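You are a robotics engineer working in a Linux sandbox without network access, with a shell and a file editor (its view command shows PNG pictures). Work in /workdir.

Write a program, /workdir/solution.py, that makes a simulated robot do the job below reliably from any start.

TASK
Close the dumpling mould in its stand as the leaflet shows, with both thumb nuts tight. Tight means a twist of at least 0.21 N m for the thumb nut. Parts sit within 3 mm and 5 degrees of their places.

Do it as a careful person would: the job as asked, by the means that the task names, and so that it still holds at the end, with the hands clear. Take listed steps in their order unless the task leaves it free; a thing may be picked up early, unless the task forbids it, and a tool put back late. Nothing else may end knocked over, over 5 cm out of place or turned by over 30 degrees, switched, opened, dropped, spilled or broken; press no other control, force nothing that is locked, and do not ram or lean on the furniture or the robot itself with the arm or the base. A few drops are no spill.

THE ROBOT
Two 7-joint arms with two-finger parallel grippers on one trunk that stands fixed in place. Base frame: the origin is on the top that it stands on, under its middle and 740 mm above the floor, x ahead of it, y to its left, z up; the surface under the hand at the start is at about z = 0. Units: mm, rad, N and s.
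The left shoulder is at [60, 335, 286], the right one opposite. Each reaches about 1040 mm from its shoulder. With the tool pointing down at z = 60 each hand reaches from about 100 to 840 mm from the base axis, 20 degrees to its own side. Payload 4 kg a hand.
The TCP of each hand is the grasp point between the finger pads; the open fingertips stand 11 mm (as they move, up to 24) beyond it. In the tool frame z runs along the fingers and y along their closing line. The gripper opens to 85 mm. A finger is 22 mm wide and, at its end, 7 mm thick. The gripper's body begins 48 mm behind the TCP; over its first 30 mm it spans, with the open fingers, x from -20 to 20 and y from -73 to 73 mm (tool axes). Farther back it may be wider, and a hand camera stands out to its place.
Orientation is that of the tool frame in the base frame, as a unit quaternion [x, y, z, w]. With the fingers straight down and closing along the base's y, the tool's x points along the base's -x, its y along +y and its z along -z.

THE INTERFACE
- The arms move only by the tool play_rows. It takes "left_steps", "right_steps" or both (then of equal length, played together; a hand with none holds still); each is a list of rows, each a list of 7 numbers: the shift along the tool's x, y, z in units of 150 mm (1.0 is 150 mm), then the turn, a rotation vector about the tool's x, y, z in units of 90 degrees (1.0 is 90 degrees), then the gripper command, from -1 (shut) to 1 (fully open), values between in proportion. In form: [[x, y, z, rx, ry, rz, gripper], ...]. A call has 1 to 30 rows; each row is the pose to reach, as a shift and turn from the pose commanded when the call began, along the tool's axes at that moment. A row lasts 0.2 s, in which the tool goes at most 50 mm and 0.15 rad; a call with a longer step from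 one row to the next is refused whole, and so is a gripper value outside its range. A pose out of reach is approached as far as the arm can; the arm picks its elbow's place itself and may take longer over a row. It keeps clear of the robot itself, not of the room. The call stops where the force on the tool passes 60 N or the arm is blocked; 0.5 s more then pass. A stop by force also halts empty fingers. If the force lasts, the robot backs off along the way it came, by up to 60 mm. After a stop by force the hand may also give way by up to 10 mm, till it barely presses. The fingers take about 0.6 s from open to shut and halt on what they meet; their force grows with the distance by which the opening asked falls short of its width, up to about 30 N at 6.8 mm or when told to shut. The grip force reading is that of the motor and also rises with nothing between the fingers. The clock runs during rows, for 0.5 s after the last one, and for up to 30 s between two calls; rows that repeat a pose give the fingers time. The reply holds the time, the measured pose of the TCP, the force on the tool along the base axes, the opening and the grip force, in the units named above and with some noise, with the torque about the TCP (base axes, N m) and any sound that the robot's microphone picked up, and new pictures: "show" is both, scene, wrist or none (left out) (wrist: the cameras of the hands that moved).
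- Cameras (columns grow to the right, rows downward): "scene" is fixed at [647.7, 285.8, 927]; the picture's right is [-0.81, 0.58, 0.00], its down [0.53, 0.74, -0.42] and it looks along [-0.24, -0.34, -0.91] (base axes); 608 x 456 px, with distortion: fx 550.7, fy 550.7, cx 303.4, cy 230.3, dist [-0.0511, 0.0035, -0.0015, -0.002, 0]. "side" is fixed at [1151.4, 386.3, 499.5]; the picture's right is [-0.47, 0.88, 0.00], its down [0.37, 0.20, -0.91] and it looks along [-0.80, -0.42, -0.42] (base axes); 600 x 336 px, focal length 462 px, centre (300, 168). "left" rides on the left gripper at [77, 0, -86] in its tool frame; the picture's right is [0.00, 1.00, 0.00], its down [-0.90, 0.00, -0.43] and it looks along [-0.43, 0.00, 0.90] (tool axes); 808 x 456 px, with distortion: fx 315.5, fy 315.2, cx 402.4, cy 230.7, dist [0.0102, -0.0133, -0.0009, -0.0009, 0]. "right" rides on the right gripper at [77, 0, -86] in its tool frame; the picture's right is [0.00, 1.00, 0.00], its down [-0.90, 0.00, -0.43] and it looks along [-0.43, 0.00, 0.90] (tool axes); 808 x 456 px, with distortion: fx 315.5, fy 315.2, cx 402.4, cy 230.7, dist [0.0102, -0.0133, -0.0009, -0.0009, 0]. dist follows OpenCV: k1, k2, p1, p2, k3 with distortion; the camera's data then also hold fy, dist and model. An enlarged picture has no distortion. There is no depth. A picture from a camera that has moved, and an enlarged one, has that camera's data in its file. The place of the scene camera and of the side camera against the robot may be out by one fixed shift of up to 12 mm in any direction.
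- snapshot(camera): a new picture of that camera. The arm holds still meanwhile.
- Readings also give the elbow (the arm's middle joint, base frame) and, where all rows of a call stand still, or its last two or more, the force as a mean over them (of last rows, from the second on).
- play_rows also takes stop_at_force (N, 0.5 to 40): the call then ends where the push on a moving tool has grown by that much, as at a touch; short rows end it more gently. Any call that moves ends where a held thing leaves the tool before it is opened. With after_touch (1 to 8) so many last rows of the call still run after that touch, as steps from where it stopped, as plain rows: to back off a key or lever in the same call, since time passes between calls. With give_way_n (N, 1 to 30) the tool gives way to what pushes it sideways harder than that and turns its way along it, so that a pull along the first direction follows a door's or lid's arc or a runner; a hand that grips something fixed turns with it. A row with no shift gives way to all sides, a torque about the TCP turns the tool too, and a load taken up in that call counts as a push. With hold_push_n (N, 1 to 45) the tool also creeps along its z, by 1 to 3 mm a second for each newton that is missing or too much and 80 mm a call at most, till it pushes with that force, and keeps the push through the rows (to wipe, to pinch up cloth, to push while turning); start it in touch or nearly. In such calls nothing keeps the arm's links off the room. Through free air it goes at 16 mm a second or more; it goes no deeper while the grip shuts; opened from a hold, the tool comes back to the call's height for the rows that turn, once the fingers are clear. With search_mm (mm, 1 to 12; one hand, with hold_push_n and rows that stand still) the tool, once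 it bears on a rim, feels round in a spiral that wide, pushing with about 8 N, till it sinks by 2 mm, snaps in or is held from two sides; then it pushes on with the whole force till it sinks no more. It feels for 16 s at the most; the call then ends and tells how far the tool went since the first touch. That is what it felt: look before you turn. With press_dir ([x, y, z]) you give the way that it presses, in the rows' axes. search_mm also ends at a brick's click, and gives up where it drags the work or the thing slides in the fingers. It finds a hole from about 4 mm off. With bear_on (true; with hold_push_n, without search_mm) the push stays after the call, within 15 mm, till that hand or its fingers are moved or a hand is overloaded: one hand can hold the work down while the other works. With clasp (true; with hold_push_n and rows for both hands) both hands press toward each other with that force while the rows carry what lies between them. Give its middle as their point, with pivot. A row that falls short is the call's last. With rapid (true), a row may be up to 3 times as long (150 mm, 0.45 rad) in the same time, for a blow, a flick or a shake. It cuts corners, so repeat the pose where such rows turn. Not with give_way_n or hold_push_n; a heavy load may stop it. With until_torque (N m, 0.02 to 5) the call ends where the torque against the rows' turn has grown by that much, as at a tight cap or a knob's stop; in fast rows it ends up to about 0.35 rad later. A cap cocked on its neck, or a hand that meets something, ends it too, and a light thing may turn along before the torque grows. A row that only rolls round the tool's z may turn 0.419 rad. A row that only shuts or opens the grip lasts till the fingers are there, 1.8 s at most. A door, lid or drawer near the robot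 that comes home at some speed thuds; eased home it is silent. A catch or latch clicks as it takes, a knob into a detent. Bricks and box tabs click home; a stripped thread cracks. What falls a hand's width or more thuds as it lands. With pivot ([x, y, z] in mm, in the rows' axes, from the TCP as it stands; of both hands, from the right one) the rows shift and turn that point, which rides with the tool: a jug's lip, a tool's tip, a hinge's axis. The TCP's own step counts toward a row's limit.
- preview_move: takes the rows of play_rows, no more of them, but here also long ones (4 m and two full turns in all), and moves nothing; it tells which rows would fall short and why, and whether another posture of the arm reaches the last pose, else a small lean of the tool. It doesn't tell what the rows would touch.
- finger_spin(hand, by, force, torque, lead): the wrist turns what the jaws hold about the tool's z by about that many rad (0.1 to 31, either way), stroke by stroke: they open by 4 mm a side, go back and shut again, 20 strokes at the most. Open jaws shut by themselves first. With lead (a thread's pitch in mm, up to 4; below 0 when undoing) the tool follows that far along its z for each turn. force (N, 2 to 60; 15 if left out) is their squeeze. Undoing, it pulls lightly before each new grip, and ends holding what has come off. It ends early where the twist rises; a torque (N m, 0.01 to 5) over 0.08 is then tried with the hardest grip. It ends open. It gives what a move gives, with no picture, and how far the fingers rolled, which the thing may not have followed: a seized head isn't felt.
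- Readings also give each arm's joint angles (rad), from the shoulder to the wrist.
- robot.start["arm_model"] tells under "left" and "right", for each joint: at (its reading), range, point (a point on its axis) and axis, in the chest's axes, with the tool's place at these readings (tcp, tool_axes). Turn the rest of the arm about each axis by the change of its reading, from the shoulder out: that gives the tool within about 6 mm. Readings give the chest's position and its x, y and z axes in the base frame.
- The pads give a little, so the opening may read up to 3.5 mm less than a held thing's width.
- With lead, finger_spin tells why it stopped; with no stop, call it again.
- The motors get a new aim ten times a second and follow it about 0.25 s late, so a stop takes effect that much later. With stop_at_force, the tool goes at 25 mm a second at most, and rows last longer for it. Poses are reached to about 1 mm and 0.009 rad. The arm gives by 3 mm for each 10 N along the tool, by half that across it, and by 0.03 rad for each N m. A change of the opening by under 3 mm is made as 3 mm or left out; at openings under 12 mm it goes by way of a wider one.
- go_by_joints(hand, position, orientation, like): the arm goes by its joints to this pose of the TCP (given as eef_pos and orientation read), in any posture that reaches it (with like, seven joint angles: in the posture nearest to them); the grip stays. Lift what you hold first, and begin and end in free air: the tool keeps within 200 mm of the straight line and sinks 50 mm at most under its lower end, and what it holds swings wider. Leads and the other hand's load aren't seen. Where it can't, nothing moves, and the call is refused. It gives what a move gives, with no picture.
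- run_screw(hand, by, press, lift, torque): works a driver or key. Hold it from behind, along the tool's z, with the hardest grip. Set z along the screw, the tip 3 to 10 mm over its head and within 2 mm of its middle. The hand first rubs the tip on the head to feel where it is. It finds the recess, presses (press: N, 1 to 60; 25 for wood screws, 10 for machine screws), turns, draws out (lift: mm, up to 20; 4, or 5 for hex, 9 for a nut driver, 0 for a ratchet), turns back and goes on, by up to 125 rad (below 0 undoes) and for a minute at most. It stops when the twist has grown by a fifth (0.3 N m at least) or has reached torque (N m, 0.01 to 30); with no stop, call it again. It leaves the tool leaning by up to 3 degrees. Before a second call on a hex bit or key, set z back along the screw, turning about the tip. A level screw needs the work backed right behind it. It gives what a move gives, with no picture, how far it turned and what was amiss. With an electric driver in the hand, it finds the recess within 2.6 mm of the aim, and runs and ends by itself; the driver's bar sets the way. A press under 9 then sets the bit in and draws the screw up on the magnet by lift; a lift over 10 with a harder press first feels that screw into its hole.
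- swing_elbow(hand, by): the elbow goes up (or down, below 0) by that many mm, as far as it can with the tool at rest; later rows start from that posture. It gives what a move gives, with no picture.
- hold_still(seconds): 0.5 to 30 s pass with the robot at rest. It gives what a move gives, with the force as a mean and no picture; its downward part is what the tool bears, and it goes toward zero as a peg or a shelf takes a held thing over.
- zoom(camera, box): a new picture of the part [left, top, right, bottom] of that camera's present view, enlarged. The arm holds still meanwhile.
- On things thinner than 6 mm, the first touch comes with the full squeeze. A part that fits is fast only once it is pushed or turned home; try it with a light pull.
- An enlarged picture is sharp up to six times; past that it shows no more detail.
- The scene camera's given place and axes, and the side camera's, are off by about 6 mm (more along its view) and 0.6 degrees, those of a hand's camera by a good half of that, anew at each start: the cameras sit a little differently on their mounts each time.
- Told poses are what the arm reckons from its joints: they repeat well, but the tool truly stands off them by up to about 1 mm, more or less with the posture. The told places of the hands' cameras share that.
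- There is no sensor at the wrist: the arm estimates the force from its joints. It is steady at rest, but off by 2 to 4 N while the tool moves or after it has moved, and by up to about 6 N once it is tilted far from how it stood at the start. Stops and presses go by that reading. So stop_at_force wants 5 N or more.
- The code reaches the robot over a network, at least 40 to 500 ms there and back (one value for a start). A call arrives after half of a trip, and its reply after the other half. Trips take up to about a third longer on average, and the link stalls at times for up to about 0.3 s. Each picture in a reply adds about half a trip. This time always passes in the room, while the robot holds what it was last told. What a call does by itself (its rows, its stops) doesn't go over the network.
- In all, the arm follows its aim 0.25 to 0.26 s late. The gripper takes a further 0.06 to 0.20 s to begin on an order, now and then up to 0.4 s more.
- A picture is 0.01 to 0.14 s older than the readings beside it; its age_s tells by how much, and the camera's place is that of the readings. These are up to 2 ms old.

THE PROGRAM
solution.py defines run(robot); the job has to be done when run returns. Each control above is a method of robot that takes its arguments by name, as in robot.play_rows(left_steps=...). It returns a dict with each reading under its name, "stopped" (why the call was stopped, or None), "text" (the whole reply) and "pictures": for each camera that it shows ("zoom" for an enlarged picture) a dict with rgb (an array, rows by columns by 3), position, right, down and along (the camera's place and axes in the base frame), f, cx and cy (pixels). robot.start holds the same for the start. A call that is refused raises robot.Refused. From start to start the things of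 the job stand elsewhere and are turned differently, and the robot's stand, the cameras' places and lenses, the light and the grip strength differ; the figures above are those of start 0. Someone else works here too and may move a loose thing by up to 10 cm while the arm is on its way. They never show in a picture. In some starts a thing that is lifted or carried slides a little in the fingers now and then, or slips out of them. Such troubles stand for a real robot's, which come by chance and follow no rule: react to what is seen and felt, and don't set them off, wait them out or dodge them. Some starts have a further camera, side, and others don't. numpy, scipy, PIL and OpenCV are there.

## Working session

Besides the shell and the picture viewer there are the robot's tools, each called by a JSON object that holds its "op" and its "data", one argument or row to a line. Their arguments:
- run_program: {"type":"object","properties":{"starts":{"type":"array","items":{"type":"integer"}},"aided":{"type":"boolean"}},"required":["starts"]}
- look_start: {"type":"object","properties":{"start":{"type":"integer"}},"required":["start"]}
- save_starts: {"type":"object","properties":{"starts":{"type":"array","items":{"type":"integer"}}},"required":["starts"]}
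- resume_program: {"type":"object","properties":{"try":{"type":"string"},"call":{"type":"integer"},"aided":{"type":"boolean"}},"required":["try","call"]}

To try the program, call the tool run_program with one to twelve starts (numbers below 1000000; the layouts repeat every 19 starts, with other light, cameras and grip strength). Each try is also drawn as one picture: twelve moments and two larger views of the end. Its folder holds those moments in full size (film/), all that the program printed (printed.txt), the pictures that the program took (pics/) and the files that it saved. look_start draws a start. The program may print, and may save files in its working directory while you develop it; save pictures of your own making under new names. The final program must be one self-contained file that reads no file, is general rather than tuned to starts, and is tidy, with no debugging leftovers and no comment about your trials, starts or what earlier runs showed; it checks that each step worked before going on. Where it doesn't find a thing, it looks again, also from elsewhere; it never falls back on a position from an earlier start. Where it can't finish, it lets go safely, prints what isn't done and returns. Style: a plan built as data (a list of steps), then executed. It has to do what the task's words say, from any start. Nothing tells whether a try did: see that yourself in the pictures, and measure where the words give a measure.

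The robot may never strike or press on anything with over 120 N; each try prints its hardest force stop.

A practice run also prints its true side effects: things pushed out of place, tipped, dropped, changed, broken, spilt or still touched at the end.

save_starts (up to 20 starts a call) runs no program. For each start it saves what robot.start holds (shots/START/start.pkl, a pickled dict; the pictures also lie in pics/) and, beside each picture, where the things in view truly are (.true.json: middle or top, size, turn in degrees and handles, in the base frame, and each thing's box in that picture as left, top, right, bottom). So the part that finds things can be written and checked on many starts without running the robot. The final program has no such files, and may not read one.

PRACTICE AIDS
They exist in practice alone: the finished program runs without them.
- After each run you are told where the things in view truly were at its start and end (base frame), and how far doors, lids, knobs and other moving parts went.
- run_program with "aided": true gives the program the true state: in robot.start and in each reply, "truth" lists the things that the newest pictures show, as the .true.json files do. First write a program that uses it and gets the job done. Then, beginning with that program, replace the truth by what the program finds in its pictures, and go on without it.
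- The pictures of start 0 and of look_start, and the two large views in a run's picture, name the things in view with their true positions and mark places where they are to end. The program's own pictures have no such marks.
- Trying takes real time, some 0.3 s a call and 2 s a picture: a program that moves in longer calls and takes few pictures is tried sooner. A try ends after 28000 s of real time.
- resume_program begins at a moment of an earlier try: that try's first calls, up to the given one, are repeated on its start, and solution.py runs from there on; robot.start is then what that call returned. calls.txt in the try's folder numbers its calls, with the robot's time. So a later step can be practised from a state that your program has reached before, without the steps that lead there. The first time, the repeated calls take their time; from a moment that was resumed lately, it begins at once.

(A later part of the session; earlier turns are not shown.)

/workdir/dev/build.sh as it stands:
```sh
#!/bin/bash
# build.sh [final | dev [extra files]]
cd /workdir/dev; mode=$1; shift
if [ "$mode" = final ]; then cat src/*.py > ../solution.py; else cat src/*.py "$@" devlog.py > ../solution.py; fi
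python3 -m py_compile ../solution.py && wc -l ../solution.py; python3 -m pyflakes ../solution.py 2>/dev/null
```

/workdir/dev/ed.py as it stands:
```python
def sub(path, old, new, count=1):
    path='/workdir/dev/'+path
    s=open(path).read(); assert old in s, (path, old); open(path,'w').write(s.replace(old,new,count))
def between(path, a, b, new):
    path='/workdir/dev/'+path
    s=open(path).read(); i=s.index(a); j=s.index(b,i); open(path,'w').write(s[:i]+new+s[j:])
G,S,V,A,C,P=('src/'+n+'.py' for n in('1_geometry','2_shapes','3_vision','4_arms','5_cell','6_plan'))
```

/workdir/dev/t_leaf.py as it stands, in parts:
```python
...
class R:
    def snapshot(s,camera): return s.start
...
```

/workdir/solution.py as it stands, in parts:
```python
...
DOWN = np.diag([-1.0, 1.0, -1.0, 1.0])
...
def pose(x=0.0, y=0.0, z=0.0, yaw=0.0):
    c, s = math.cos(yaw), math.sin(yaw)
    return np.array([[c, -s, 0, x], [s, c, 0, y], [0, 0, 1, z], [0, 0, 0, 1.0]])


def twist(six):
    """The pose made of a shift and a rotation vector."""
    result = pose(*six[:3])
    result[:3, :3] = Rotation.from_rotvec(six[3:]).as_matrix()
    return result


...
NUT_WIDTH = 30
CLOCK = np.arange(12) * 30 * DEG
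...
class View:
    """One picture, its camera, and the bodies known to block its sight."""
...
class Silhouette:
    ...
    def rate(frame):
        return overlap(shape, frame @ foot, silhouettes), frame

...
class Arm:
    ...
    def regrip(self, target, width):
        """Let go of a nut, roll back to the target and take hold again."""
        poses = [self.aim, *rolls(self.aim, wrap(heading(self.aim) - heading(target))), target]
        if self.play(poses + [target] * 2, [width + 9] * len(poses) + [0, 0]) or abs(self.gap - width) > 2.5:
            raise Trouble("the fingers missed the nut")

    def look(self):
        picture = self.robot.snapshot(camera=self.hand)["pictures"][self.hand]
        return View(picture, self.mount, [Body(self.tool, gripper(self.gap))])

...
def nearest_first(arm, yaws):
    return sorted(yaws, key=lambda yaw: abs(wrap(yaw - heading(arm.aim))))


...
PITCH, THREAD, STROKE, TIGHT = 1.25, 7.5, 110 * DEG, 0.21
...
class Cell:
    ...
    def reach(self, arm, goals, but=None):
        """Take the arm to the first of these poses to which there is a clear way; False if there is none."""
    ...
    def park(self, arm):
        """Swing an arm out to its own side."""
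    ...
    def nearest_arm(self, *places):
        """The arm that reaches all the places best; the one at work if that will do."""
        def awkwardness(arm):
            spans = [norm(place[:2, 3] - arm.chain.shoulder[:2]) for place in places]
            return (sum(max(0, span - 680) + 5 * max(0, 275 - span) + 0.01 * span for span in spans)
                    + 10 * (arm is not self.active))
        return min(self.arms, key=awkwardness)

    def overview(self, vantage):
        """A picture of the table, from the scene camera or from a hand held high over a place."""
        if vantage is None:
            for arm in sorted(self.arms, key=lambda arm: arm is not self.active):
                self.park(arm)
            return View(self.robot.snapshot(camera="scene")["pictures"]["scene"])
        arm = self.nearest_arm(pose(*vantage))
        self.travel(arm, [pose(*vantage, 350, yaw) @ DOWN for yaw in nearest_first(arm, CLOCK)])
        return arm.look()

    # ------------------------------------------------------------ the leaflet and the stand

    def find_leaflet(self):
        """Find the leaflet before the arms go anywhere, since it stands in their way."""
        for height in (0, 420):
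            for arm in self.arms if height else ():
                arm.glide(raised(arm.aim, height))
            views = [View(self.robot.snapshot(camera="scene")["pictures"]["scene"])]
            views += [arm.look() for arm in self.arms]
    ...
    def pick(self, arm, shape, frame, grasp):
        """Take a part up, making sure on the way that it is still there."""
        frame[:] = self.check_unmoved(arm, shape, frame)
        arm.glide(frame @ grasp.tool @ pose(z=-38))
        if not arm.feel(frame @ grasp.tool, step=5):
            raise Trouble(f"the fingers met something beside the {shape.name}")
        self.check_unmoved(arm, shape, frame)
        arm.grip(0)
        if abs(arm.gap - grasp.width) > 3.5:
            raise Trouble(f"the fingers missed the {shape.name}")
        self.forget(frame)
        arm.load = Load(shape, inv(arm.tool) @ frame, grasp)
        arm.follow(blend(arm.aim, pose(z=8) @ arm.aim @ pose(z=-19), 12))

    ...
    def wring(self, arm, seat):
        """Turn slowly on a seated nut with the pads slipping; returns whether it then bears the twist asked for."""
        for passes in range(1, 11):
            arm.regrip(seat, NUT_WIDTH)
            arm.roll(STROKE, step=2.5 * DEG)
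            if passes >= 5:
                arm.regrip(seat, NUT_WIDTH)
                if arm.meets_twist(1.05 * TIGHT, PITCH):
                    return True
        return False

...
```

```bash
cd /workdir/dev; cat src/1_geometry.py src/2_shapes.py
```

```text
"""Close the dumpling mould in its stand and tighten both thumb nuts.

The parts are found by their colours and placed by fitting their outlines to
pictures from the hand cameras, which are first calibrated on the stand.
Lengths are in mm, angles in rad; a pose is a 4 x 4 matrix in the base frame.
"""
import itertools
import math
from collections import namedtuple
from dataclasses import dataclass
from functools import cached_property, lru_cache

import cv2
import numpy as np
from numpy.linalg import inv, norm
from scipy.ndimage import gaussian_filter
from scipy.optimize import least_squares
from scipy.spatial.transform import Rotation

DEG = math.pi / 180
DOWN = np.diag([-1.0, 1.0, -1.0, 1.0])
HALF_TURN = np.diag([-1.0, -1.0, 1.0, 1.0])


class Trouble(Exception):
    """Something went wrong that a fresh attempt at the step may mend."""


# ---------------------------------------------------------------- geometry

def pose(x=0.0, y=0.0, z=0.0, yaw=0.0):
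    c, s = math.cos(yaw), math.sin(yaw)
    return np.array([[c, -s, 0, x], [s, c, 0, y], [0, 0, 1, z], [0, 0, 0, 1.0]])


def twist(six):
    """The pose made of a shift and a rotation vector."""
    result = pose(*six[:3])
    result[:3, :3] = Rotation.from_rotvec(six[3:]).as_matrix()
    return result


def untwist(frame):
    return np.r_[frame[:3, 3], Rotation.from_matrix(frame[:3, :3]).as_rotvec()]


def turn(x=0.0, y=0.0, z=0.0):
    return twist([0, 0, 0, x, y, z])


def apply(frame, points):
    return np.asarray(points, float) @ frame[:3, :3].T + frame[:3, 3]


def wrap(angle):
    return (angle + math.pi) % (2 * math.pi) - math.pi


def yaw_of(frame):
    return math.atan2(frame[1, 0] - frame[0, 1], frame[0, 0] + frame[1, 1])


def tilt_of(frame):
    return math.acos(np.clip(frame[2, 2], -1, 1))


def apart(a, b):
    """Distance between two poses, seen from above."""
    return norm(a[:2, 3] - b[:2, 3])


def ring(x, y, z, radius, count):
    angles = np.arange(count) * 2 * math.pi / count
    return [(x + radius * math.cos(a), y + radius * math.sin(a), z) for a in angles]


def border(half_x, half_y, z, count_x, count_y):
    """Points round a level rectangle."""
    xs, ys = np.linspace(-half_x, half_x, count_x), np.linspace(-half_y, half_y, count_y)
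    return [(x, y, z) for x in xs for y in ys if abs(x) == half_x or abs(y) == half_y]


class Solid:
    """An upright box, or the cylinder within it, in the frame of its owner."""

    def __init__(self, xs, ys, zs, cylinder=False):
        self.low, self.high = np.array([sorted(xs), sorted(ys), sorted(zs)], float).T
        self.middle, self.half = (self.low + self.high) / 2, (self.high - self.low) / 2
        self.cylinder = cylinder

    def grown(self, margin):
        return Solid(*zip(self.low - margin, self.high + margin), self.cylinder)

    @cached_property
    def corners(self):
        if self.cylinder:
            return np.vstack([ring(*self.middle[:2], z, self.half[0], 20) for z in (self.low[2], self.high[2])])
        return np.array(list(itertools.product(*zip(self.low, self.high))))

    def grid(self, spacing):
        """Points all over the surface."""
        counts = np.ceil(2 * self.half / spacing).astype(int) + 1
        unit = np.array(list(itertools.product(*[np.linspace(-1, 1, n) for n in counts])))
        unit = unit[np.abs(unit).max(1) == 1]
        if self.cylinder:
            unit[:, :2] /= np.maximum(norm(unit[:, :2], axis=1), 1)[:, None]
        return self.middle + unit * self.half

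    def distance(self, points):
        out = np.abs(points - self.middle) - self.half
        if self.cylinder:
            out = np.c_[norm(points[:, :2] - self.middle[:2], axis=1) - self.half[0], out[:, 2]]
        return norm(np.maximum(out, 0), axis=1) + np.minimum(out.max(1), 0)

    def hides(self, eye, points):
        rays = points - eye
        rays[np.abs(rays) < 1e-9] = 1e-9
        a, b = (self.low - eye) / rays, (self.high - eye) / rays
        enter, leave = np.minimum(a, b).max(1), np.maximum(a, b).min(1)
        if self.cylinder:
            offset, flat = eye[:2] - self.middle[:2], (rays[:, :2] ** 2).sum(1)
            nearest = -(rays[:, :2] @ offset) / flat
            chord = nearest ** 2 - (offset @ offset - self.half[0] ** 2) / flat
            chord = np.where(chord > 0, np.sqrt(np.abs(chord)), -1.0)
            enter, leave = np.maximum(enter, nearest - chord), np.minimum(leave, nearest + chord)
        return np.maximum(enter, 0) < np.minimum(leave, 1 - 1.0 / norm(rays, axis=1)) - 0.003


Body = namedtuple("Body", "frame solids")


def grown(bodies, margin):
    return [Body(frame, [solid.grown(margin) for solid in solids]) for frame, solids in bodies]


def clearance(points, bodies):
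    """The least distance from the points to the bodies."""
    least = math.inf
    for frame, solids in bodies:
        local = apply(inv(frame), points)
        least = min(least, *(solid.distance(local).min() for solid in solids))
    return least


def rod(x, radius, zs):
    return Solid((x - radius, x + radius), (-radius, radius), zs, cylinder=True)


# Edges are arrays whose rows hold a point and the direction of the edge there.

def line(a, b, spacing):
    a, b = np.array(a, float), np.array(b, float)
    length = norm(b - a)
    along = np.linspace(1.5, length - 1.5, max(2, round(length / spacing)))[:, None]
    return np.c_[a + along * (b - a) / length, np.tile((b - a) / length, (len(along), 1))]


def rectangle(x, y, z, half_x, half_y, spacing):
    corners = [(x + i * half_x, y + j * half_y, z) for i, j in ((-1, -1), (1, -1), (1, 1), (-1, 1))]
    return np.vstack([line(corners[k - 1], corners[k], spacing) for k in range(4)])


def circle(x, z, radius, count):
    out = np.array(ring(0, 0, 0, 1, count))
    return np.c_[out * radius + (x, 0, z), np.cross((0, 0, 1), out)]


def outline(box, rounding, eye, spacing):
    """The silhouette of a box with rounded edges, running anticlockwise as seen."""
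    half, lines = box.half - rounding, []
    for k, a, b in itertools.product(range(3), (-1, 1), (-1, 1)):
        along, first, second = np.roll(np.eye(3), -k, axis=0) * [[1], [a], [b]]
        middle = box.middle + (first + second) * half
        sight = eye - middle
        if (sight @ first > rounding) == (sight @ second > rounding):
            continue
        out = np.cross(along, sight)
        out *= np.sign(out @ (first + second)) / norm(out)
        along = along * np.sign(np.cross(along, sight) @ out) * (half[k] - rounding / 2)
        lines.append(line(middle + rounding * out - along, middle + rounding * out + along, spacing))
    return np.vstack(lines)


def flanks(cylinder, eye, spacing):
    """The two straight sides of a cylinder's silhouette."""
    sight = eye[:2] - cylinder.middle[:2]
    spread = math.acos(min(1.0, cylinder.half[0] / norm(sight)))
    lines = []
    for angle in math.atan2(sight[1], sight[0]) + np.array([-spread, spread]):
        xy = cylinder.middle[:2] + cylinder.half[0] * np.array([math.cos(angle), math.sin(angle)])
        lines.append(line((*xy, cylinder.low[2]), (*xy, cylinder.high[2]), spacing))
    return np.vstack(lines)


# ---------------------------------------------------------------- the things
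# Each thing's frame lies in the middle of its underside. The stand's x runs
# from the pink mark to the blue one; a half's x points out of its cavity.

FLOOR, RIM, SHOULDER, STUD_TOP = 14.0, 25.2, 66.0, 82.0
STUD_X, PLATE_THICKNESS, HALF_THICKNESS = 52.0, 6.0, 26.0
LEAFLET_SLANT = 62 * DEG
NUT_WIDTH = 30
CLOCK = np.arange(12) * 30 * DEG

BASE = Solid((-85, 85), (-60, 60), (0, FLOOR))
BLOCK = Solid((-13, 13), (-26, 26), (0, 52))
SLAB = Solid((-68, 68), (-28, 28), (0, PLATE_THICKNESS))
KNURL = rod(0, 14.6, (5, 17))
STUDS = [rod(x, 4, (SHOULDER, STUD_TOP - 1)) for x in (-STUD_X, STUD_X)]
MARKS = {"pink": (-16, -46), "blue": (16, -46)}
POSTS = [rod(x, 8, (FLOOR, STUD_TOP)) for x in (-STUD_X, STUD_X)]

TABLE = Body(np.eye(4), [Solid((-2000, 2000), (-2000, 2000), (-100, 0))])

# A way to pinch a part: the point between the pads with the turn of the hand, the part's width
# there, how far the fingertips go beyond the point, and whether it can be seated when held so.
Pinch = namedtuple("Pinch", "frame width reach cost seats")


@dataclass(frozen=True, eq=False)
class Shape:
    """What is known beforehand about a kind of thing."""

    name: str
    solids: list        # the room that it takes up, its main solid first
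    edges: callable     # its edges as seen from a point
    probes: list        # (colour, weight, points) groups that tell where it may stand
    period: float       # the turn after which it looks the same, 0 for a round thing
    colour: str = None
    figure: list = ()   # solids that make up its silhouette
    pinches: list = ()
    stances: list = ()  # turns with which it can be set down, in groups by the tumbles that are still to go
    twins: list = ()    # other poses in which it looks much the same from above
    is_half: bool = False

    @cached_property
    def points(self):
        return np.vstack([solid.grid(7) for solid in self.solids] + [solid.corners for solid in self.figure])


def stand_edges(eye):
    edges = [outline(BASE, 4.1, eye, 4), rectangle(0, 0, RIM, 26.8, 26.8, 5),
             rectangle(0, 0, RIM, 32.7, 32.7, 5)]
    edges += [rectangle(x, y, FLOOR, 13, 8, 3) for x, y in MARKS.values()]
    for stud in STUDS:
        edges += [circle(stud.middle[0], SHOULDER, 8, 20), flanks(stud, eye, 4)]
    return np.vstack(edges)


def half_edges(eye):
    edges = outline(BLOCK, 1.25, eye, 1.5)
    x, y, z = edges[:, 0], np.abs(edges[:, 1]), edges[:, 2]
    return edges[~((x > 11) & (((y < 16) & (z > 50)) | ((y > 18.5) & (y < 24))))]


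def plate_edges(eye):
    if eye[2] < 0:
        return np.vstack([rectangle(0, 0, 0, 68, 28, 4), circle(-STUD_X, 0, 4.9, 24),
                          circle(STUD_X, 0, 4.9, 24), circle(0, 0, 10.9, 24)])
    return np.vstack([rectangle(0, 0, 5.8, 68, 28, 4), circle(-STUD_X, 5.8, 4.9, 24),
                      circle(STUD_X, 5.8, 4.9, 24), circle(0, 32, 21, 20),
                      circle(0, 32, 18, 20), circle(0, 25, 10.9, 20)])


def nut_edges(eye):
    if eye[2] < 0:
        return np.vstack([circle(0, 5.4, 14, 40), circle(0, -0.2, 9, 40), circle(0, -0.2, 4.1, 32)])
    return np.vstack([circle(0, 17.2, 14, 48), circle(0, 17.2, 4.1, 32)])


def block_stances(sides):
    return [[np.eye(4)], [turn(x=90 * DEG) @ pose(yaw=yaw) for yaw in sides], [DOWN]]


def half_shape(colour):
    probes = [(colour, 2.0, border(10, 23, 4, 2, 3) + border(10, 23, 49, 2, 2)),
              ("table", 0.3, border(35, 48, 0, 3, 4))]
    figure = [Solid((-13, -1), (-26, 26), (0, 52)), Solid((-13, 13), (-26, 26), (0, 24))]
    figure += [Solid((-13, x), (side * y, side * 26), (0, 52)) for x, y in ((5, 10), (13, 15)) for side in (-1, 1)]
    pinches = [Pinch(pose(0, 0, 26, yaw), 52, 6, 0, True) for yaw in CLOCK[::6]]
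    pinches += [Pinch(pose(0, y, 26, yaw), 27, 9, 1.5, False) for y in (-14, 14) for yaw in CLOCK[3::6]]
    pinches += [Pinch(pose(0, y, 26) @ turn(x=side * 90 * DEG), 52, 6, 2, False) for y in (-14, 14) for side in (-1, 1)]
    return Shape(f"{colour} half", [BLOCK], half_edges, probes, math.pi, colour, figure, pinches,
                 block_stances(CLOCK[::3]), [HALF_TURN], is_half=True)


def on_leaflet(xs, heights):
    return [(x, h * math.cos(LEAFLET_SLANT), h * math.sin(LEAFLET_SLANT)) for x in xs for h in heights]


STAND = Shape(
    "stand",
    [Solid((-82, 82), (-57, 57), (0, FLOOR - 0.5)), Solid((-32.2, 32.2), (-32.2, 32.2), (0, RIM - 0.5))]
    + [rod(x, 7.8, (0, SHOULDER - 0.3)) for x in (-STUD_X, STUD_X)]
    + [rod(x, 3.5, (0, STUD_TOP)) for x in (-STUD_X, STUD_X)],
    stand_edges,
    [("dark", 1.0, border(79, 54, 12, 6, 5)), ("table", 0.7, border(95, 70, 6, 6, 5))],
    math.pi)
PINK, BLUE = half_shape("pink"), half_shape("blue")
PLATE = Shape(
    "funnel plate",
    [Solid((-68, 68), (-28, 28), (0, 5.5)), rod(0, 20.7, (0, 24.5))],
    plate_edges,
    [("light", 1.0, border(64, 24, 6, 7, 3)), ("table", 1.0, border(75, 35, 5, 7, 4))],
    math.pi, "light", [SLAB, rod(0, 21, (0, 32))],
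    [Pinch(pose(0, 0, 21, yaw), 42, 10, 0.8 * abs(math.cos(yaw)), True) for yaw in CLOCK]
    + [Pinch(pose(0, 0, 3, yaw), 56, 4, 3, False) for yaw in CLOCK[::6]],
    # Upright; on its side; so far from upside down that it tips on to its side; upside down.
    [[turn(x=side * angle * DEG) for side in (-1, 1)] for angle in (0, 105, 132, 180)])
NUT = Shape(
    "thumb nut", [KNURL, rod(0, 9, (0, 5))], nut_edges,
    [("brass", 1.0, ring(0, 0, 16, 10.5, 12)), ("table", 0.7, ring(0, 0, 10, 23, 12))],
    0, "brass", [KNURL, rod(0, 9, (0, 5))],
    [Pinch(pose(0, 0, 11, yaw), NUT_WIDTH, 4, 0, True) for yaw in CLOCK],
    block_stances(CLOCK), [pose(z=17) @ DOWN])
LEAFLET = Shape(
    "leaflet", [Solid((-220, 220), (0, 110), (0, 325))], None,
    [("table", 1.0, [(x, -14, 0) for x in np.linspace(-195, 195, 9)]),
     ("table", 0.3, [(x, y, 0) for x in (-226, 226) for y in (0, 15)]),
     ("light", 1.0, on_leaflet(np.linspace(-198, 198, 9), (12, 146, 262))),
     ("dark", 1.0, on_leaflet((74, 174), (32,)) + on_leaflet((74, 124, 174), (106,))
      + on_leaflet((-66, -6, 14), (52,)))],
    2 * math.pi)


def body(shape, frame):
    """A thing's solids at its place."""
    if shape is LEAFLET:
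        frame = frame @ turn(x=LEAFLET_SLANT - math.pi / 2)
    return Body(frame, shape.solids)


def finger_tip(opening):
    """How far the fingertips stand beyond the TCP."""
    return 24 - 54 * (1 - math.sqrt(1 - ((opening / 2 - 5) / 57) ** 2))


def gripper(opening):
    """The gripper's solids in the tool frame."""
    inner, tip = opening / 2, finger_tip(opening)
    solids = [Solid((-21, 21), (-42, 42), (-80, -47))]
    for side in (-1, 1):
        for half_x, ys, zs in ((11, (0.3, 7.5), (-38, 0)), (9, (7, 14), (-38, -11)),
                               (14, (-2, 24), (-60, -37)), (16, (10, 42), (-85, -44))):
            solids.append(Solid((-half_x, half_x), [side * (inner + y) for y in ys], np.add(zs, tip)))
    return solids


WRIST = [Solid((45, 100), (-25, 25), (-125, -66)), Solid((30, 100), (-50, 50), (-210, -125)),
         rod(0, 55, (-370, -80))]
MAST = [Solid((-200, 25), (-35, 35), (0, 900)), rod(55, 70, (0, 130))]
COLUMN = [rod(0, 70, (0, 450))]
```

```bash
cd /workdir/dev; cat src/3_vision.py
```

```text
# ---------------------------------------------------------------- seeing

Fit = namedtuple("Fit", "frame quality count matches")


class View:
    """One picture, its camera, and the bodies known to block its sight."""

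    def __init__(self, picture, mount=None, blockers=()):
        self.picture, self.mount, self.blockers = picture, mount, list(blockers)
        self.rgb = np.asarray(picture["rgb"], np.float32)
        u, _, v = np.linalg.svd(np.array([picture[k] for k in ("right", "down", "along")], float).T)
        self.told = pose(*picture["position"])
        self.told[:3, :3] = u @ v
        self.camera = self.told if mount is None else self.told @ twist(mount)

    @property
    def eye(self):
        return self.camera[:3, 3]

    def project(self, points, camera=None):
        """Pixels of points; those that the lens can't see land far outside."""
        local = apply(inv(self.camera if camera is None else camera), points)
        x, y = (local[..., k] / np.maximum(local[..., 2], 1e-3) for k in (0, 1))
        lens = self.picture
        k1, k2, p1, p2, k3 = lens.get("dist", (0, 0, 0, 0, 0))
        r = np.minimum(x * x + y * y, 2.6)
        swell = 1 + r * (k1 + r * (k2 + r * k3))
        u = x * swell + 2 * p1 * x * y + p2 * (r + 2 * x * x)
        v = y * swell + 2 * p2 * x * y + p1 * (r + 2 * y * y)
        pixels = np.stack([lens["f"] * u + lens["cx"], lens.get("fy", lens["f"]) * v + lens["cy"]], -1)
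        return np.where((r < 2.6)[..., None], pixels, -1e4)

    @cached_property
    def shade(self):
        return cv2.GaussianBlur(16 * np.sqrt(self.rgb), (0, 0), 0.7)

    @cached_property
    def colours(self):
        """For each colour a map from 0 to 1, judged against the table's own tan."""
        level = np.log(cv2.GaussianBlur(self.rgb, (0, 0), 0.8) + 8)
        red, blue, bright = level[..., 0] - level[..., 1], level[..., 2] - level[..., 1], level[..., 1]
        tan = (red > -0.03) & (red < 0.3) & (blue < -0.13) & (blue > -0.45)
        if tan.mean() > 0.02:
            red, blue, bright = (m - np.median(m[tan]) for m in (red, blue, bright))

        def ramp(value, none, full):
            return np.clip((value - none) / (full - none), 0, 1)

        grey = ramp(blue, 0.06, 0.13) * ramp(blue, 0.6, 0.45) * ramp(red, 0.25, 0.1)
        brass = ramp(blue, -0.15, -0.4)
        glare = ramp(bright, 0.3, 0.45) * cv2.dilate(brass, np.ones((41, 41)))
        return {"table": ramp(np.abs(blue), 0.15, 0.08) * ramp(np.abs(red), 0.25, 0.15),
                "dark": grey * ramp(bright, -0.2, -0.45),
                "light": np.maximum(grey * ramp(bright, -0.65, -0.4), ramp(bright, 0.35, 0.5) * (1 - brass)),
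                "pink": ramp(red, 0.15, 0.55) * ramp(blue, 0.05, 0.25),
                "blue": ramp(blue, 0.35, 0.6) * ramp(red, -0.1, -0.27),
                "brass": np.maximum(brass, glare)}

    def mask(self, bodies):
        """1 where none of the bodies covers the picture, else 0."""
        clear = np.ones(self.rgb.shape[:2], np.float32)
        for frame, solids in bodies:
            for solid in solids:
                pixels = self.project(apply(frame, solid.grid(max(solid.half) / 3)))
                pixels = pixels[pixels[:, 0] > -9e3]
                if len(pixels) > 2:
                    cv2.fillConvexPoly(clear, cv2.convexHull(pixels.round().astype(np.int32)), 0)
        return clear

    def read(self, image, points):
        """The image's values where the points appear, 0 outside it."""
        return sample(image, self.project(points))

    def sees(self, points, bodies=()):
        pixels = self.project(points)
        seen = ((pixels > 3) & (pixels < np.array(self.rgb.shape[1::-1]) - 4)).all(1)
        for frame, solids in [*self.blockers, *bodies]:
            eye, local = apply(inv(frame), self.eye), apply(inv(frame), points)
            for solid in solids:
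                seen &= ~solid.hides(eye, local)
        return seen

    def share(self, colour, points):
        """How much of the colour shows at the points in sight; None if few are."""
        seen = self.sees(points)
        if seen.mean() < 0.4:
            return None
        return float(self.read(self.colours[colour], points[seen][None]).mean())


def sample(image, pixels):
    return cv2.remap(image, pixels.astype(np.float32), None, cv2.INTER_LINEAR)


def search(shape, views, around, radius, cell, known=(), count=1):
    """The likeliest places (score, pose) of a thing standing on the table."""
    span = max(norm(np.array(points)[:, :2], axis=1).max() for _, _, points in shape.probes)
    size, pad = 2 * math.ceil(radius / cell) + 1, math.ceil(span / cell) + 1
    axis = (np.arange(size + 2 * pad) - size // 2 - pad) * cell
    xs, ys = np.meshgrid(around[0] + axis, around[1] + axis, indexing="ij")
    masks = [view.mask([*view.blockers, *known]) for view in views]
    layers = {}
    for colour, z in {(colour, p[2]) for colour, _, points in shape.probes for p in points}:
        points = np.stack([xs, ys, np.full(xs.shape, z)], -1)
        total, weight = 0.02 * 0.4, 0.02
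        for view, mask in zip(views, masks):
            both = view.read(np.dstack([view.colours[colour] * mask, mask]), points)
            total, weight = total + both[..., 0], weight + both[..., 1]
        layers[colour, z] = cv2.GaussianBlur(total / weight, (0, 0), 0.8)

    best, best_yaw = np.zeros((size, size)), np.zeros((size, size))
    turns = max(1, math.ceil(shape.period / min(10 * DEG, 1.5 * cell / span)))
    for yaw in np.arange(turns) * shape.period / turns:
        score = 1.0
        for colour, weight, points in shape.probes:
            cells = np.round(apply(pose(yaw=yaw), points)[:, :2] / cell).astype(int) + pad
            total = sum(layers[colour, p[2]][i:i + size, j:j + size] for p, (i, j) in zip(points, cells))
            score = score * (total / len(points)) ** weight
        best_yaw[score > best] = yaw
        best = np.maximum(best, score)

    xs, ys, places = xs[pad:-pad, pad:-pad], ys[pad:-pad, pad:-pad], []
    for _ in range(count):
        at = np.unravel_index(best.argmax(), best.shape)
        places.append((float(best[at]), pose(xs[at], ys[at], 0, best_yaw[at])))
        best[np.hypot(xs - xs[at], ys - ys[at]) < 0.9 * span] = 0
    return places


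def find_edges(image, pixels, normals, reach, signed):
    """Offsets along the normals to the edges nearby, and how strong these are."""
    steps = np.arange(-reach - 1.5, reach + 1.51, 0.5)
    lanes = pixels[:, None] + normals[:, None] * steps[:, None]
    side = (normals[:, ::-1] * (1, -1))[:, None]
    profile = sum(sample(image, lanes + k * side) for k in (-1, 0, 1)) / 3
    change = profile[:, :-2] - profile[:, 2:]
    change, steps = (np.maximum(change, 0) if signed else norm(change, axis=2)), steps[1:-1]
    before, here, after = change[:, :-2], change[:, 1:-1], change[:, 2:]
    merit = here * (here >= before) * (here >= after) * np.exp(-(steps[1:-1] / reach) ** 2)
    at = np.arange(len(pixels)), merit.argmax(1)
    bend = np.minimum(before[at] - 2 * here[at] + after[at], -1e-6)
    offsets = steps[1:-1][at[1]] + 0.25 * np.clip((before[at] - after[at]) / bend, -1, 1)
    return offsets, here[at] * (merit[at] > 0)


def fit(shape, view, guess, spread, known=(), reach=4.0):
    """Move a thing's edges onto the picture's; spread is the doubt about the guess."""
    spread, state = np.array(spread, float), np.zeros(6)
    schedule = [reach]
    while schedule[-1] > 0.5:
        schedule.append(schedule[-1] * 0.7)
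    for reach in schedule + schedule[-1:]:
        frame = guess @ twist(state)
        edges = shape.edges(apply(inv(frame), view.eye))
        others = [] if shape.is_half else [body(shape, frame)]
        edges = edges[view.sees(apply(frame, edges[:, :3]), [*known, *others])]
        if len(edges) < 15:
            return Fit(frame, 0.0, 0, None)
        points = edges[:, :3]
        pixels = view.project(apply(frame, points))
        along = view.project(apply(frame, points + 0.1 * edges[:, 3:])) - pixels
        normals = along[:, ::-1] * (-1, 1) / np.maximum(norm(along, axis=1), 1e-9)[:, None]
        scale = view.picture["f"] / norm(frame[:3, 3] - view.eye)
        by_colour = shape.is_half and reach > 0.9
        image = 100 * view.colours[shape.colour] if by_colour else view.shade
        offsets, strength = find_edges(image, pixels, normals, max(1.5, reach * scale), by_colour)
        trust = np.clip((strength - 1.5) / 5, 0, 1)
        slopes = np.stack([((view.project(apply(guess @ twist(state + nudge), points)) - pixels) * normals).sum(1)
                           for nudge in 1e-4 * np.eye(6)], 1) / 1e-4
        step, tolerance = np.zeros(6), max(0.4, 0.3 * reach * scale)
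        for width in (3, 2, 1, 1, 1):
            weights = trust / (1 + ((offsets - slopes @ step) / (width * tolerance)) ** 2) ** 2 / (1 + tolerance) ** 2
            step = np.linalg.solve(slopes.T @ (slopes * weights[:, None]) + np.diag(spread ** -2),
                                   slopes.T @ (weights * offsets) - state / spread ** 2)
        state += step
    good = (np.abs(offsets - slopes @ step) < max(0.8, 0.5 * scale)) & (strength > 3)
    matches = points[good], (pixels + normals * offsets[:, None])[good], normals[good]
    return Fit(guess @ twist(state), float(good.mean()), int(good.sum()), matches)


def best_of(fits):
    return max(fits, key=lambda result: result.quality)


def calibrate(sightings):
    """The camera's error on its mount, from (view, fit) pairs of the standing stand."""
    first = sightings[0][1].frame
    spread = np.r_[4, 4, 7, [0.4 * DEG] * 3, 20, 20, 0.4, 0.1, [0.25] * 3 * len(sightings)]

    def stand(x):
        return pose(*(x[6:9] + (*first[:2, 3], 0)), yaw_of(first) + x[9])

    def errors(x):
        parts = [x / spread]
        for (view, found), shift in zip(sightings, x[10:].reshape(-1, 3)):
            points, pixels, normals = found.matches
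            seen = view.project(apply(stand(x), points) + shift, view.told @ twist(x[:6]))
            parts.append(((seen - pixels) * normals).sum(1))
        return np.concatenate(parts)

    result = least_squares(errors, np.zeros(len(spread)), x_scale=spread)
    return result.x[:6], stand(result.x), float(np.sqrt(np.mean(result.fun ** 2)))


def marks_agree(view, stand):
    """Positive if the stand's marks show where this pose has them, negative if turned round."""
    total = 0.0
    for sign, frame in ((1, stand), (-1, stand @ HALF_TURN)):
        for colour, (x, y) in MARKS.items():
            total += sign * (view.share(colour, apply(frame, ring(x, y - 1, FLOOR, 4.5, 8))) or 0)
    return total


def shows_mouth(view, shape, frame):
    """Whether the camera, from behind a half with this pose, looks through the mouth of its cavity."""
    x, y, z = apply(inv(frame), view.eye) - (9, 0, 52)
    mouth = view.share(shape.colour, apply(frame, [(i, j, 52) for i in (8, 10) for j in (-5, 0, 5)]))
    cheeks = view.share(shape.colour, apply(frame, [(i, j, 52) for i in (-2, 4) for j in (-17.5, 17.5)]))
    if -x < max(0.27 * z, 0.8 * abs(y)) or mouth is None or cheeks is None:
        return False
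    return cheeks > 0.55 and mouth < 0.3 * cheeks


def blot(shape, views, around, radius, heights, alike):
    """The point (share, xyz) round which most of a part's colour shows, leaving out what looks alike."""
    axis = np.arange(-radius, radius + 1, 4.0)
    points = np.stack(np.meshgrid(around[0] + axis, around[1] + axis, heights, indexing="ij"), -1)
    votes = np.mean([view.read(view.colours[shape.colour] * view.mask([*view.blockers, *alike]),
                               points.reshape(len(axis), -1, 3)) for view in views], 0)
    votes = gaussian_filter(votes.reshape(points.shape[:3]) ** 2, shape.solids[0].half[1] / 8)
    at = np.unravel_index(votes.argmax(), votes.shape)
    return float(votes[at]), points[at]


class Silhouette:
    """What a picture shows of a part's colour, laid out on the level plane through its middle."""

    SIZE = 141

    def __init__(self, view, shape, middle, known, alike):
        self.eye, self.middle = view.eye, middle
        self.cell = 3.2 * norm(shape.solids[0].half) / self.SIZE
        axis = (np.arange(self.SIZE) - self.SIZE // 2) * self.cell
        points = middle + np.stack(np.meshgrid(axis, axis, 0), -1)[:, :, 0]
        self.weight = view.read(view.mask(alike), points)
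        self.weight *= view.sees(points.reshape(-1, 3), known).reshape(self.weight.shape)
        self.colour = self.weight * view.read(view.colours[shape.colour], points)
        self.area = self.colour.sum()

    def compare(self, hulls):
        """The areas that the picture and the hulls both cover, and that either covers."""
        cover = np.zeros_like(self.weight)
        for hull in hulls:
            rays = hull - self.eye
            flat = self.eye + rays * (self.middle[2] - self.eye[2]) / np.minimum(rays[:, 2:], -5) - self.middle
            corners = 16 * (flat[:, :2] / self.cell + self.SIZE // 2)
            cv2.fillConvexPoly(cover, cv2.convexHull(corners.astype(np.int32)), 1, shift=4)
        both = np.vdot(cover, self.colour)
        return both, self.area + np.vdot(cover, self.weight) - both


def overlap(shape, frame, silhouettes):
    """How well a part's pose agrees with the silhouettes, from 0 to 1."""
    hulls = [apply(frame, solid.corners) for solid in shape.figure]
    both, either = np.sum([silhouette.compare(hulls) for silhouette in silhouettes], 0)
    return float(both / max(either, 1.0))


def locate(shape, silhouettes, supports):
    """The (overlap, pose) of a part that may lie any way up, flat on the table or on one of the supports."""
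    main = shape.solids[0]
    foot, nudges = pose(*-main.middle), np.diag(np.r_[1, 1, 1, [1.3 / norm(main.half)] * 3])
    cube = [twist([0, 0, 0, *vector]) for vector in Rotation.create_group("O").as_rotvec()]

    def rate(frame):
        return overlap(shape, frame @ foot, silhouettes), frame

    def polish(score, frame, nudges):
        for nudge in np.vstack([nudges, -nudges] * 2):
            trial = twist(nudge) @ frame
            trial[:3, 3] = frame[:3, 3] + nudge[:3]
            score, frame = max((score, frame), rate(trial), key=lambda pair: pair[0])
        return score, frame

    def winnow(frames, rounds, nudges):
        rated = [rate(frame) for frame in frames]
        for count, size in rounds:
            rated = [polish(*pair, size * nudges) for pair in sorted(rated, key=lambda pair: -pair[0])[:count]]
        return rated

    def laid_flat(frame):
        stance = max(itertools.chain(*shape.stances), key=lambda stance: stance[2] @ frame[2])
        flat = pose(*frame[:3, 3], yaw_of(frame @ inv(stance))) @ stance
        lowest = apply(flat @ foot, shape.points)[:, 2].min()
        return pose(z=-lowest) @ flat if lowest < 8 else flat

    turns = [pose(yaw=k * 22.5 * DEG) @ side for k in range(4) for side in cube]
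    turns += [twist([0, 0, 0, *vector]) for vector in Rotation.random(200, random_state=0).as_rotvec()]
    rough = winnow([pose(*silhouettes[0].middle) @ way for way in turns], ((48, 5), (24, 3), (10, 2), (5, 1)), nudges)
    twins = [max(rough, key=lambda pair: pair[0])[1] @ side for side in cube]
    rounds = (12, 2), (8, 1), (8, 0.5)
    choices = [(score + 0.04, frame) for score, frame in winnow(map(laid_flat, twins), rounds, nudges[[0, 1, 5]])]
    choices += winnow(twins, rounds, nudges)
    score, best = max(((score - 0.01 * min(5, abs(clearance(apply(frame @ foot, shape.points), supports))), frame)
                       for score, frame in choices), key=lambda pair: pair[0])
    return score, best @ foot
```

```bash
cd /workdir/dev; cp -r src src_v6; python3 - <<'EOF'
from ed import *
sub(C, """                arm.regrip(seat, NUT_WIDTH)
                if arm.meets_twist""", """                arm.regrip(seat @ pose(yaw=STROKE / 3), NUT_WIDTH)
                if arm.meets_twist""")
sub(C, "if abs(arm.gap - grasp.width) > 3.5:", "if not -3.5 < arm.gap - grasp.width < 6.5:")
between(C, "    def overview(self, vantage):", "    # ------------------------------------------------------------ the leaflet and the stand", '''    def overview(self, vantage):
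        """A picture of the table, from a hand held high over a place, or else from the scene camera."""
        if vantage is not None:
            arm = self.nearest_arm(pose(*vantage))
            if self.reach(arm, [pose(*vantage, 350, yaw) @ DOWN for yaw in nearest_first(arm, CLOCK)]):
                return arm.look()
        for arm in sorted(self.arms, key=lambda arm: arm is not self.active):
            self.park(arm)
        return View(self.robot.snapshot(camera="scene")["pictures"]["scene"])

''')
EOF
./build.sh final; awk 'length>120 {print FILENAME": "FNR": "length}' ../solution.py; grep -n -i -E "trial|start [0-9]|debug|todo|run 0|open\(" ../solution.py; cat devlog.py | head -60; ls ../runs | tail -5
```

```text
1755 ../solution.py
635:            trial = twist(nudge) @ frame
636:            trial[:3, 3] = frame[:3, 3] + nudge[:3]
637:            score, frame = max((score, frame), rate(trial), key=lambda pair: pair[0])
1053:def is_open(frame, grasp, bodies):
1347:        if not is_open(frame, grasp, bodies):
1468:        sequels = list(itertools.islice((way for way in grasps(shape) if is_open(grasp.rest, way, [])), 4))
# ---- development only
import pickle as _pk, time as _time
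np.set_printoptions(suppress=True,precision=2,linewidth=200)
_LOG=[]
def _show(F): return np.r_[F[:3,3],yaw_of(F)/DEG,tilt_of(F)/DEG]
class _Spy:
    def __init__(s,r): s._r=r; s.start=r.start; s.Refused=r.Refused; s.state={k:v for k,v in r.start.items() if k not in('pictures','text','truth')}; s.n=0; s.t=0; s.old={}
    def resume(s,run,upto):
        import glob
        folder=glob.glob(f'/workdir/runs/{run}*')[0]
        L=_pk.load(open(folder+'/log.pkl','rb'))
        s.start=_pk.load(open(folder+'/start.pkl','rb')) if glob.glob(folder+'/start.pkl') else _pk.load(open('/workdir/shots/'+folder.split('start')[-1]+'/start.pkl','rb'))
        s.old={d['n']:d for d in L if d['n']<=upto}
    def __getattr__(s,name):
        f=getattr(s._r,name)
        def g(**kw):
            if s.n+1 in s.old:
                d=s.old[s.n+1]; assert d['call']==name,(d['n'],d['call'],name)
                r=dict(d['state'],stopped=d['stopped'],text=d['text'] or '',truth=d['truth'],pictures={c:dict(p,rgb=cv2.imdecode(np.frombuffer(p['rgb'],np.uint8),1)) for c,p in d.get('pictures',{}).items()})
                if s.n+1==len(s.old): print('======== live from here')
            else:
                if s.n>globals().get('MAX_CALLS',1100) or _time.process_time()>globals().get('MAX_CPU',700): raise SystemError('experiment cap')
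                r=f(**kw)
            s.n+=1; s.t=r.get('t',s.t)
            if 'left_eef_pos' in r: s.state={k:v for k,v in r.items() if k not in('pictures','text','truth')}
            d={'call':name,'n':s.n,'kw':kw,'state':s.state,'stopped':r.get('stopped'),'truth':r.get('truth'),'text':r.get('text') if name!='play_rows' or r.get('stopped') or 'sound' in r.get('text','') or 'reach' in r.get('text','') else None}
            if r.get('pictures'):
                d['tag']=s.n; d['pictures']={c:dict(p,rgb=cv2.imencode('.png',p['rgb'])[1].tobytes()) for c,p in r['pictures'].items()}
            _LOG.append(d)
            if r.get('stopped'): print(f'      [{s.n}] STOPPED',r['stopped'][:150])
            for k in r:
                if 'sound' in k or 'heard' in k: print(f'      [{s.n}] {k}',r[k])
            return r
        return g
_SPY=[None]
def _fmt(x):
    if isinstance(x,Arm): return x.hand
    if isinstance(x,(Shape,Part)): return x.name
    if isinstance(x,Fit): return f'Fit({_show(x.frame)} q{x.quality:.2f} n{x.count})'
    if isinstance(x,Grasp): return f'Grasp({_show(x.tool@DOWN)} w{x.width} m{x.margin} c{x.cost:.1f})'
    if isinstance(x,Body): return f'Body({_show(x.frame)})'
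    if isinstance(x,np.ndarray): return str(_show(x if x[2,2]>0 else x@DOWN)) if x.shape==(4,4) else str(x)
    if isinstance(x,(list,tuple)): return '('+', '.join(_fmt(v) for v in x)+')'
    if isinstance(x,(float,np.floating)): return f'{x:.2f}'
    if isinstance(x,(int,str,bool,np.bool_)) or x is None: return str(x)
    return '_'
def _trace(cls,name,after=None):
    f=getattr(cls,name,None)
    if f is None: return
    def g(self,*a,**k):
        s=_SPY[0]; args=', '.join(_fmt(x) for x in (a[:1] if name=='reach' else a))
        try: r=f(self,*a,**k)
        except Trouble as e:
            print(f'  [{s.n} t{s.t:.0f}] {name}({args}) !! {e}'); raise
        print(f'  [{s.n} t{s.t:.0f}] {name}({args}) -> {_fmt(r)}', after(self,*a) if after else '')
        return r
    setattr(cls,name,g)
def _arm(c,arm,*a): return f'at {_show(arm.tool@DOWN)} q {arm.joints} droop {arm.chain.droop(arm.joints):.0f} gap {arm.gap}'
_trace(Cell,'find_leaflet')
_trace(Cell,'look_over',lambda c,_:_fmt(c.stand)+_fmt(c.loose))
030_start2
030_start231
030_start239
030_start242
030_start7
```

```bash
cd /workdir/dev; python3 - <<'EOF'
from ed import *
sub(V, """            trial = twist(nudge) @ frame
            trial[:3, 3] = frame[:3, 3] + nudge[:3]
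            score, frame = max((score, frame), rate(trial), key=lambda pair: pair[0])""", """            nudged = twist(nudge) @ frame
            nudged[:3, 3] = frame[:3, 3] + nudge[:3]
            score, frame = max((score, frame), rate(nudged), key=lambda pair: pair[0])""")
EOF
./build.sh final; cp ../solution.py final_a.py; tail -5 ../solution.py
```

```text
1755 ../solution.py
            if not recovered:
                break
    attempt("take the hands clear", Cell.withdraw)
    for step in undone():
        print(f"Not done: {step.task}.")
```

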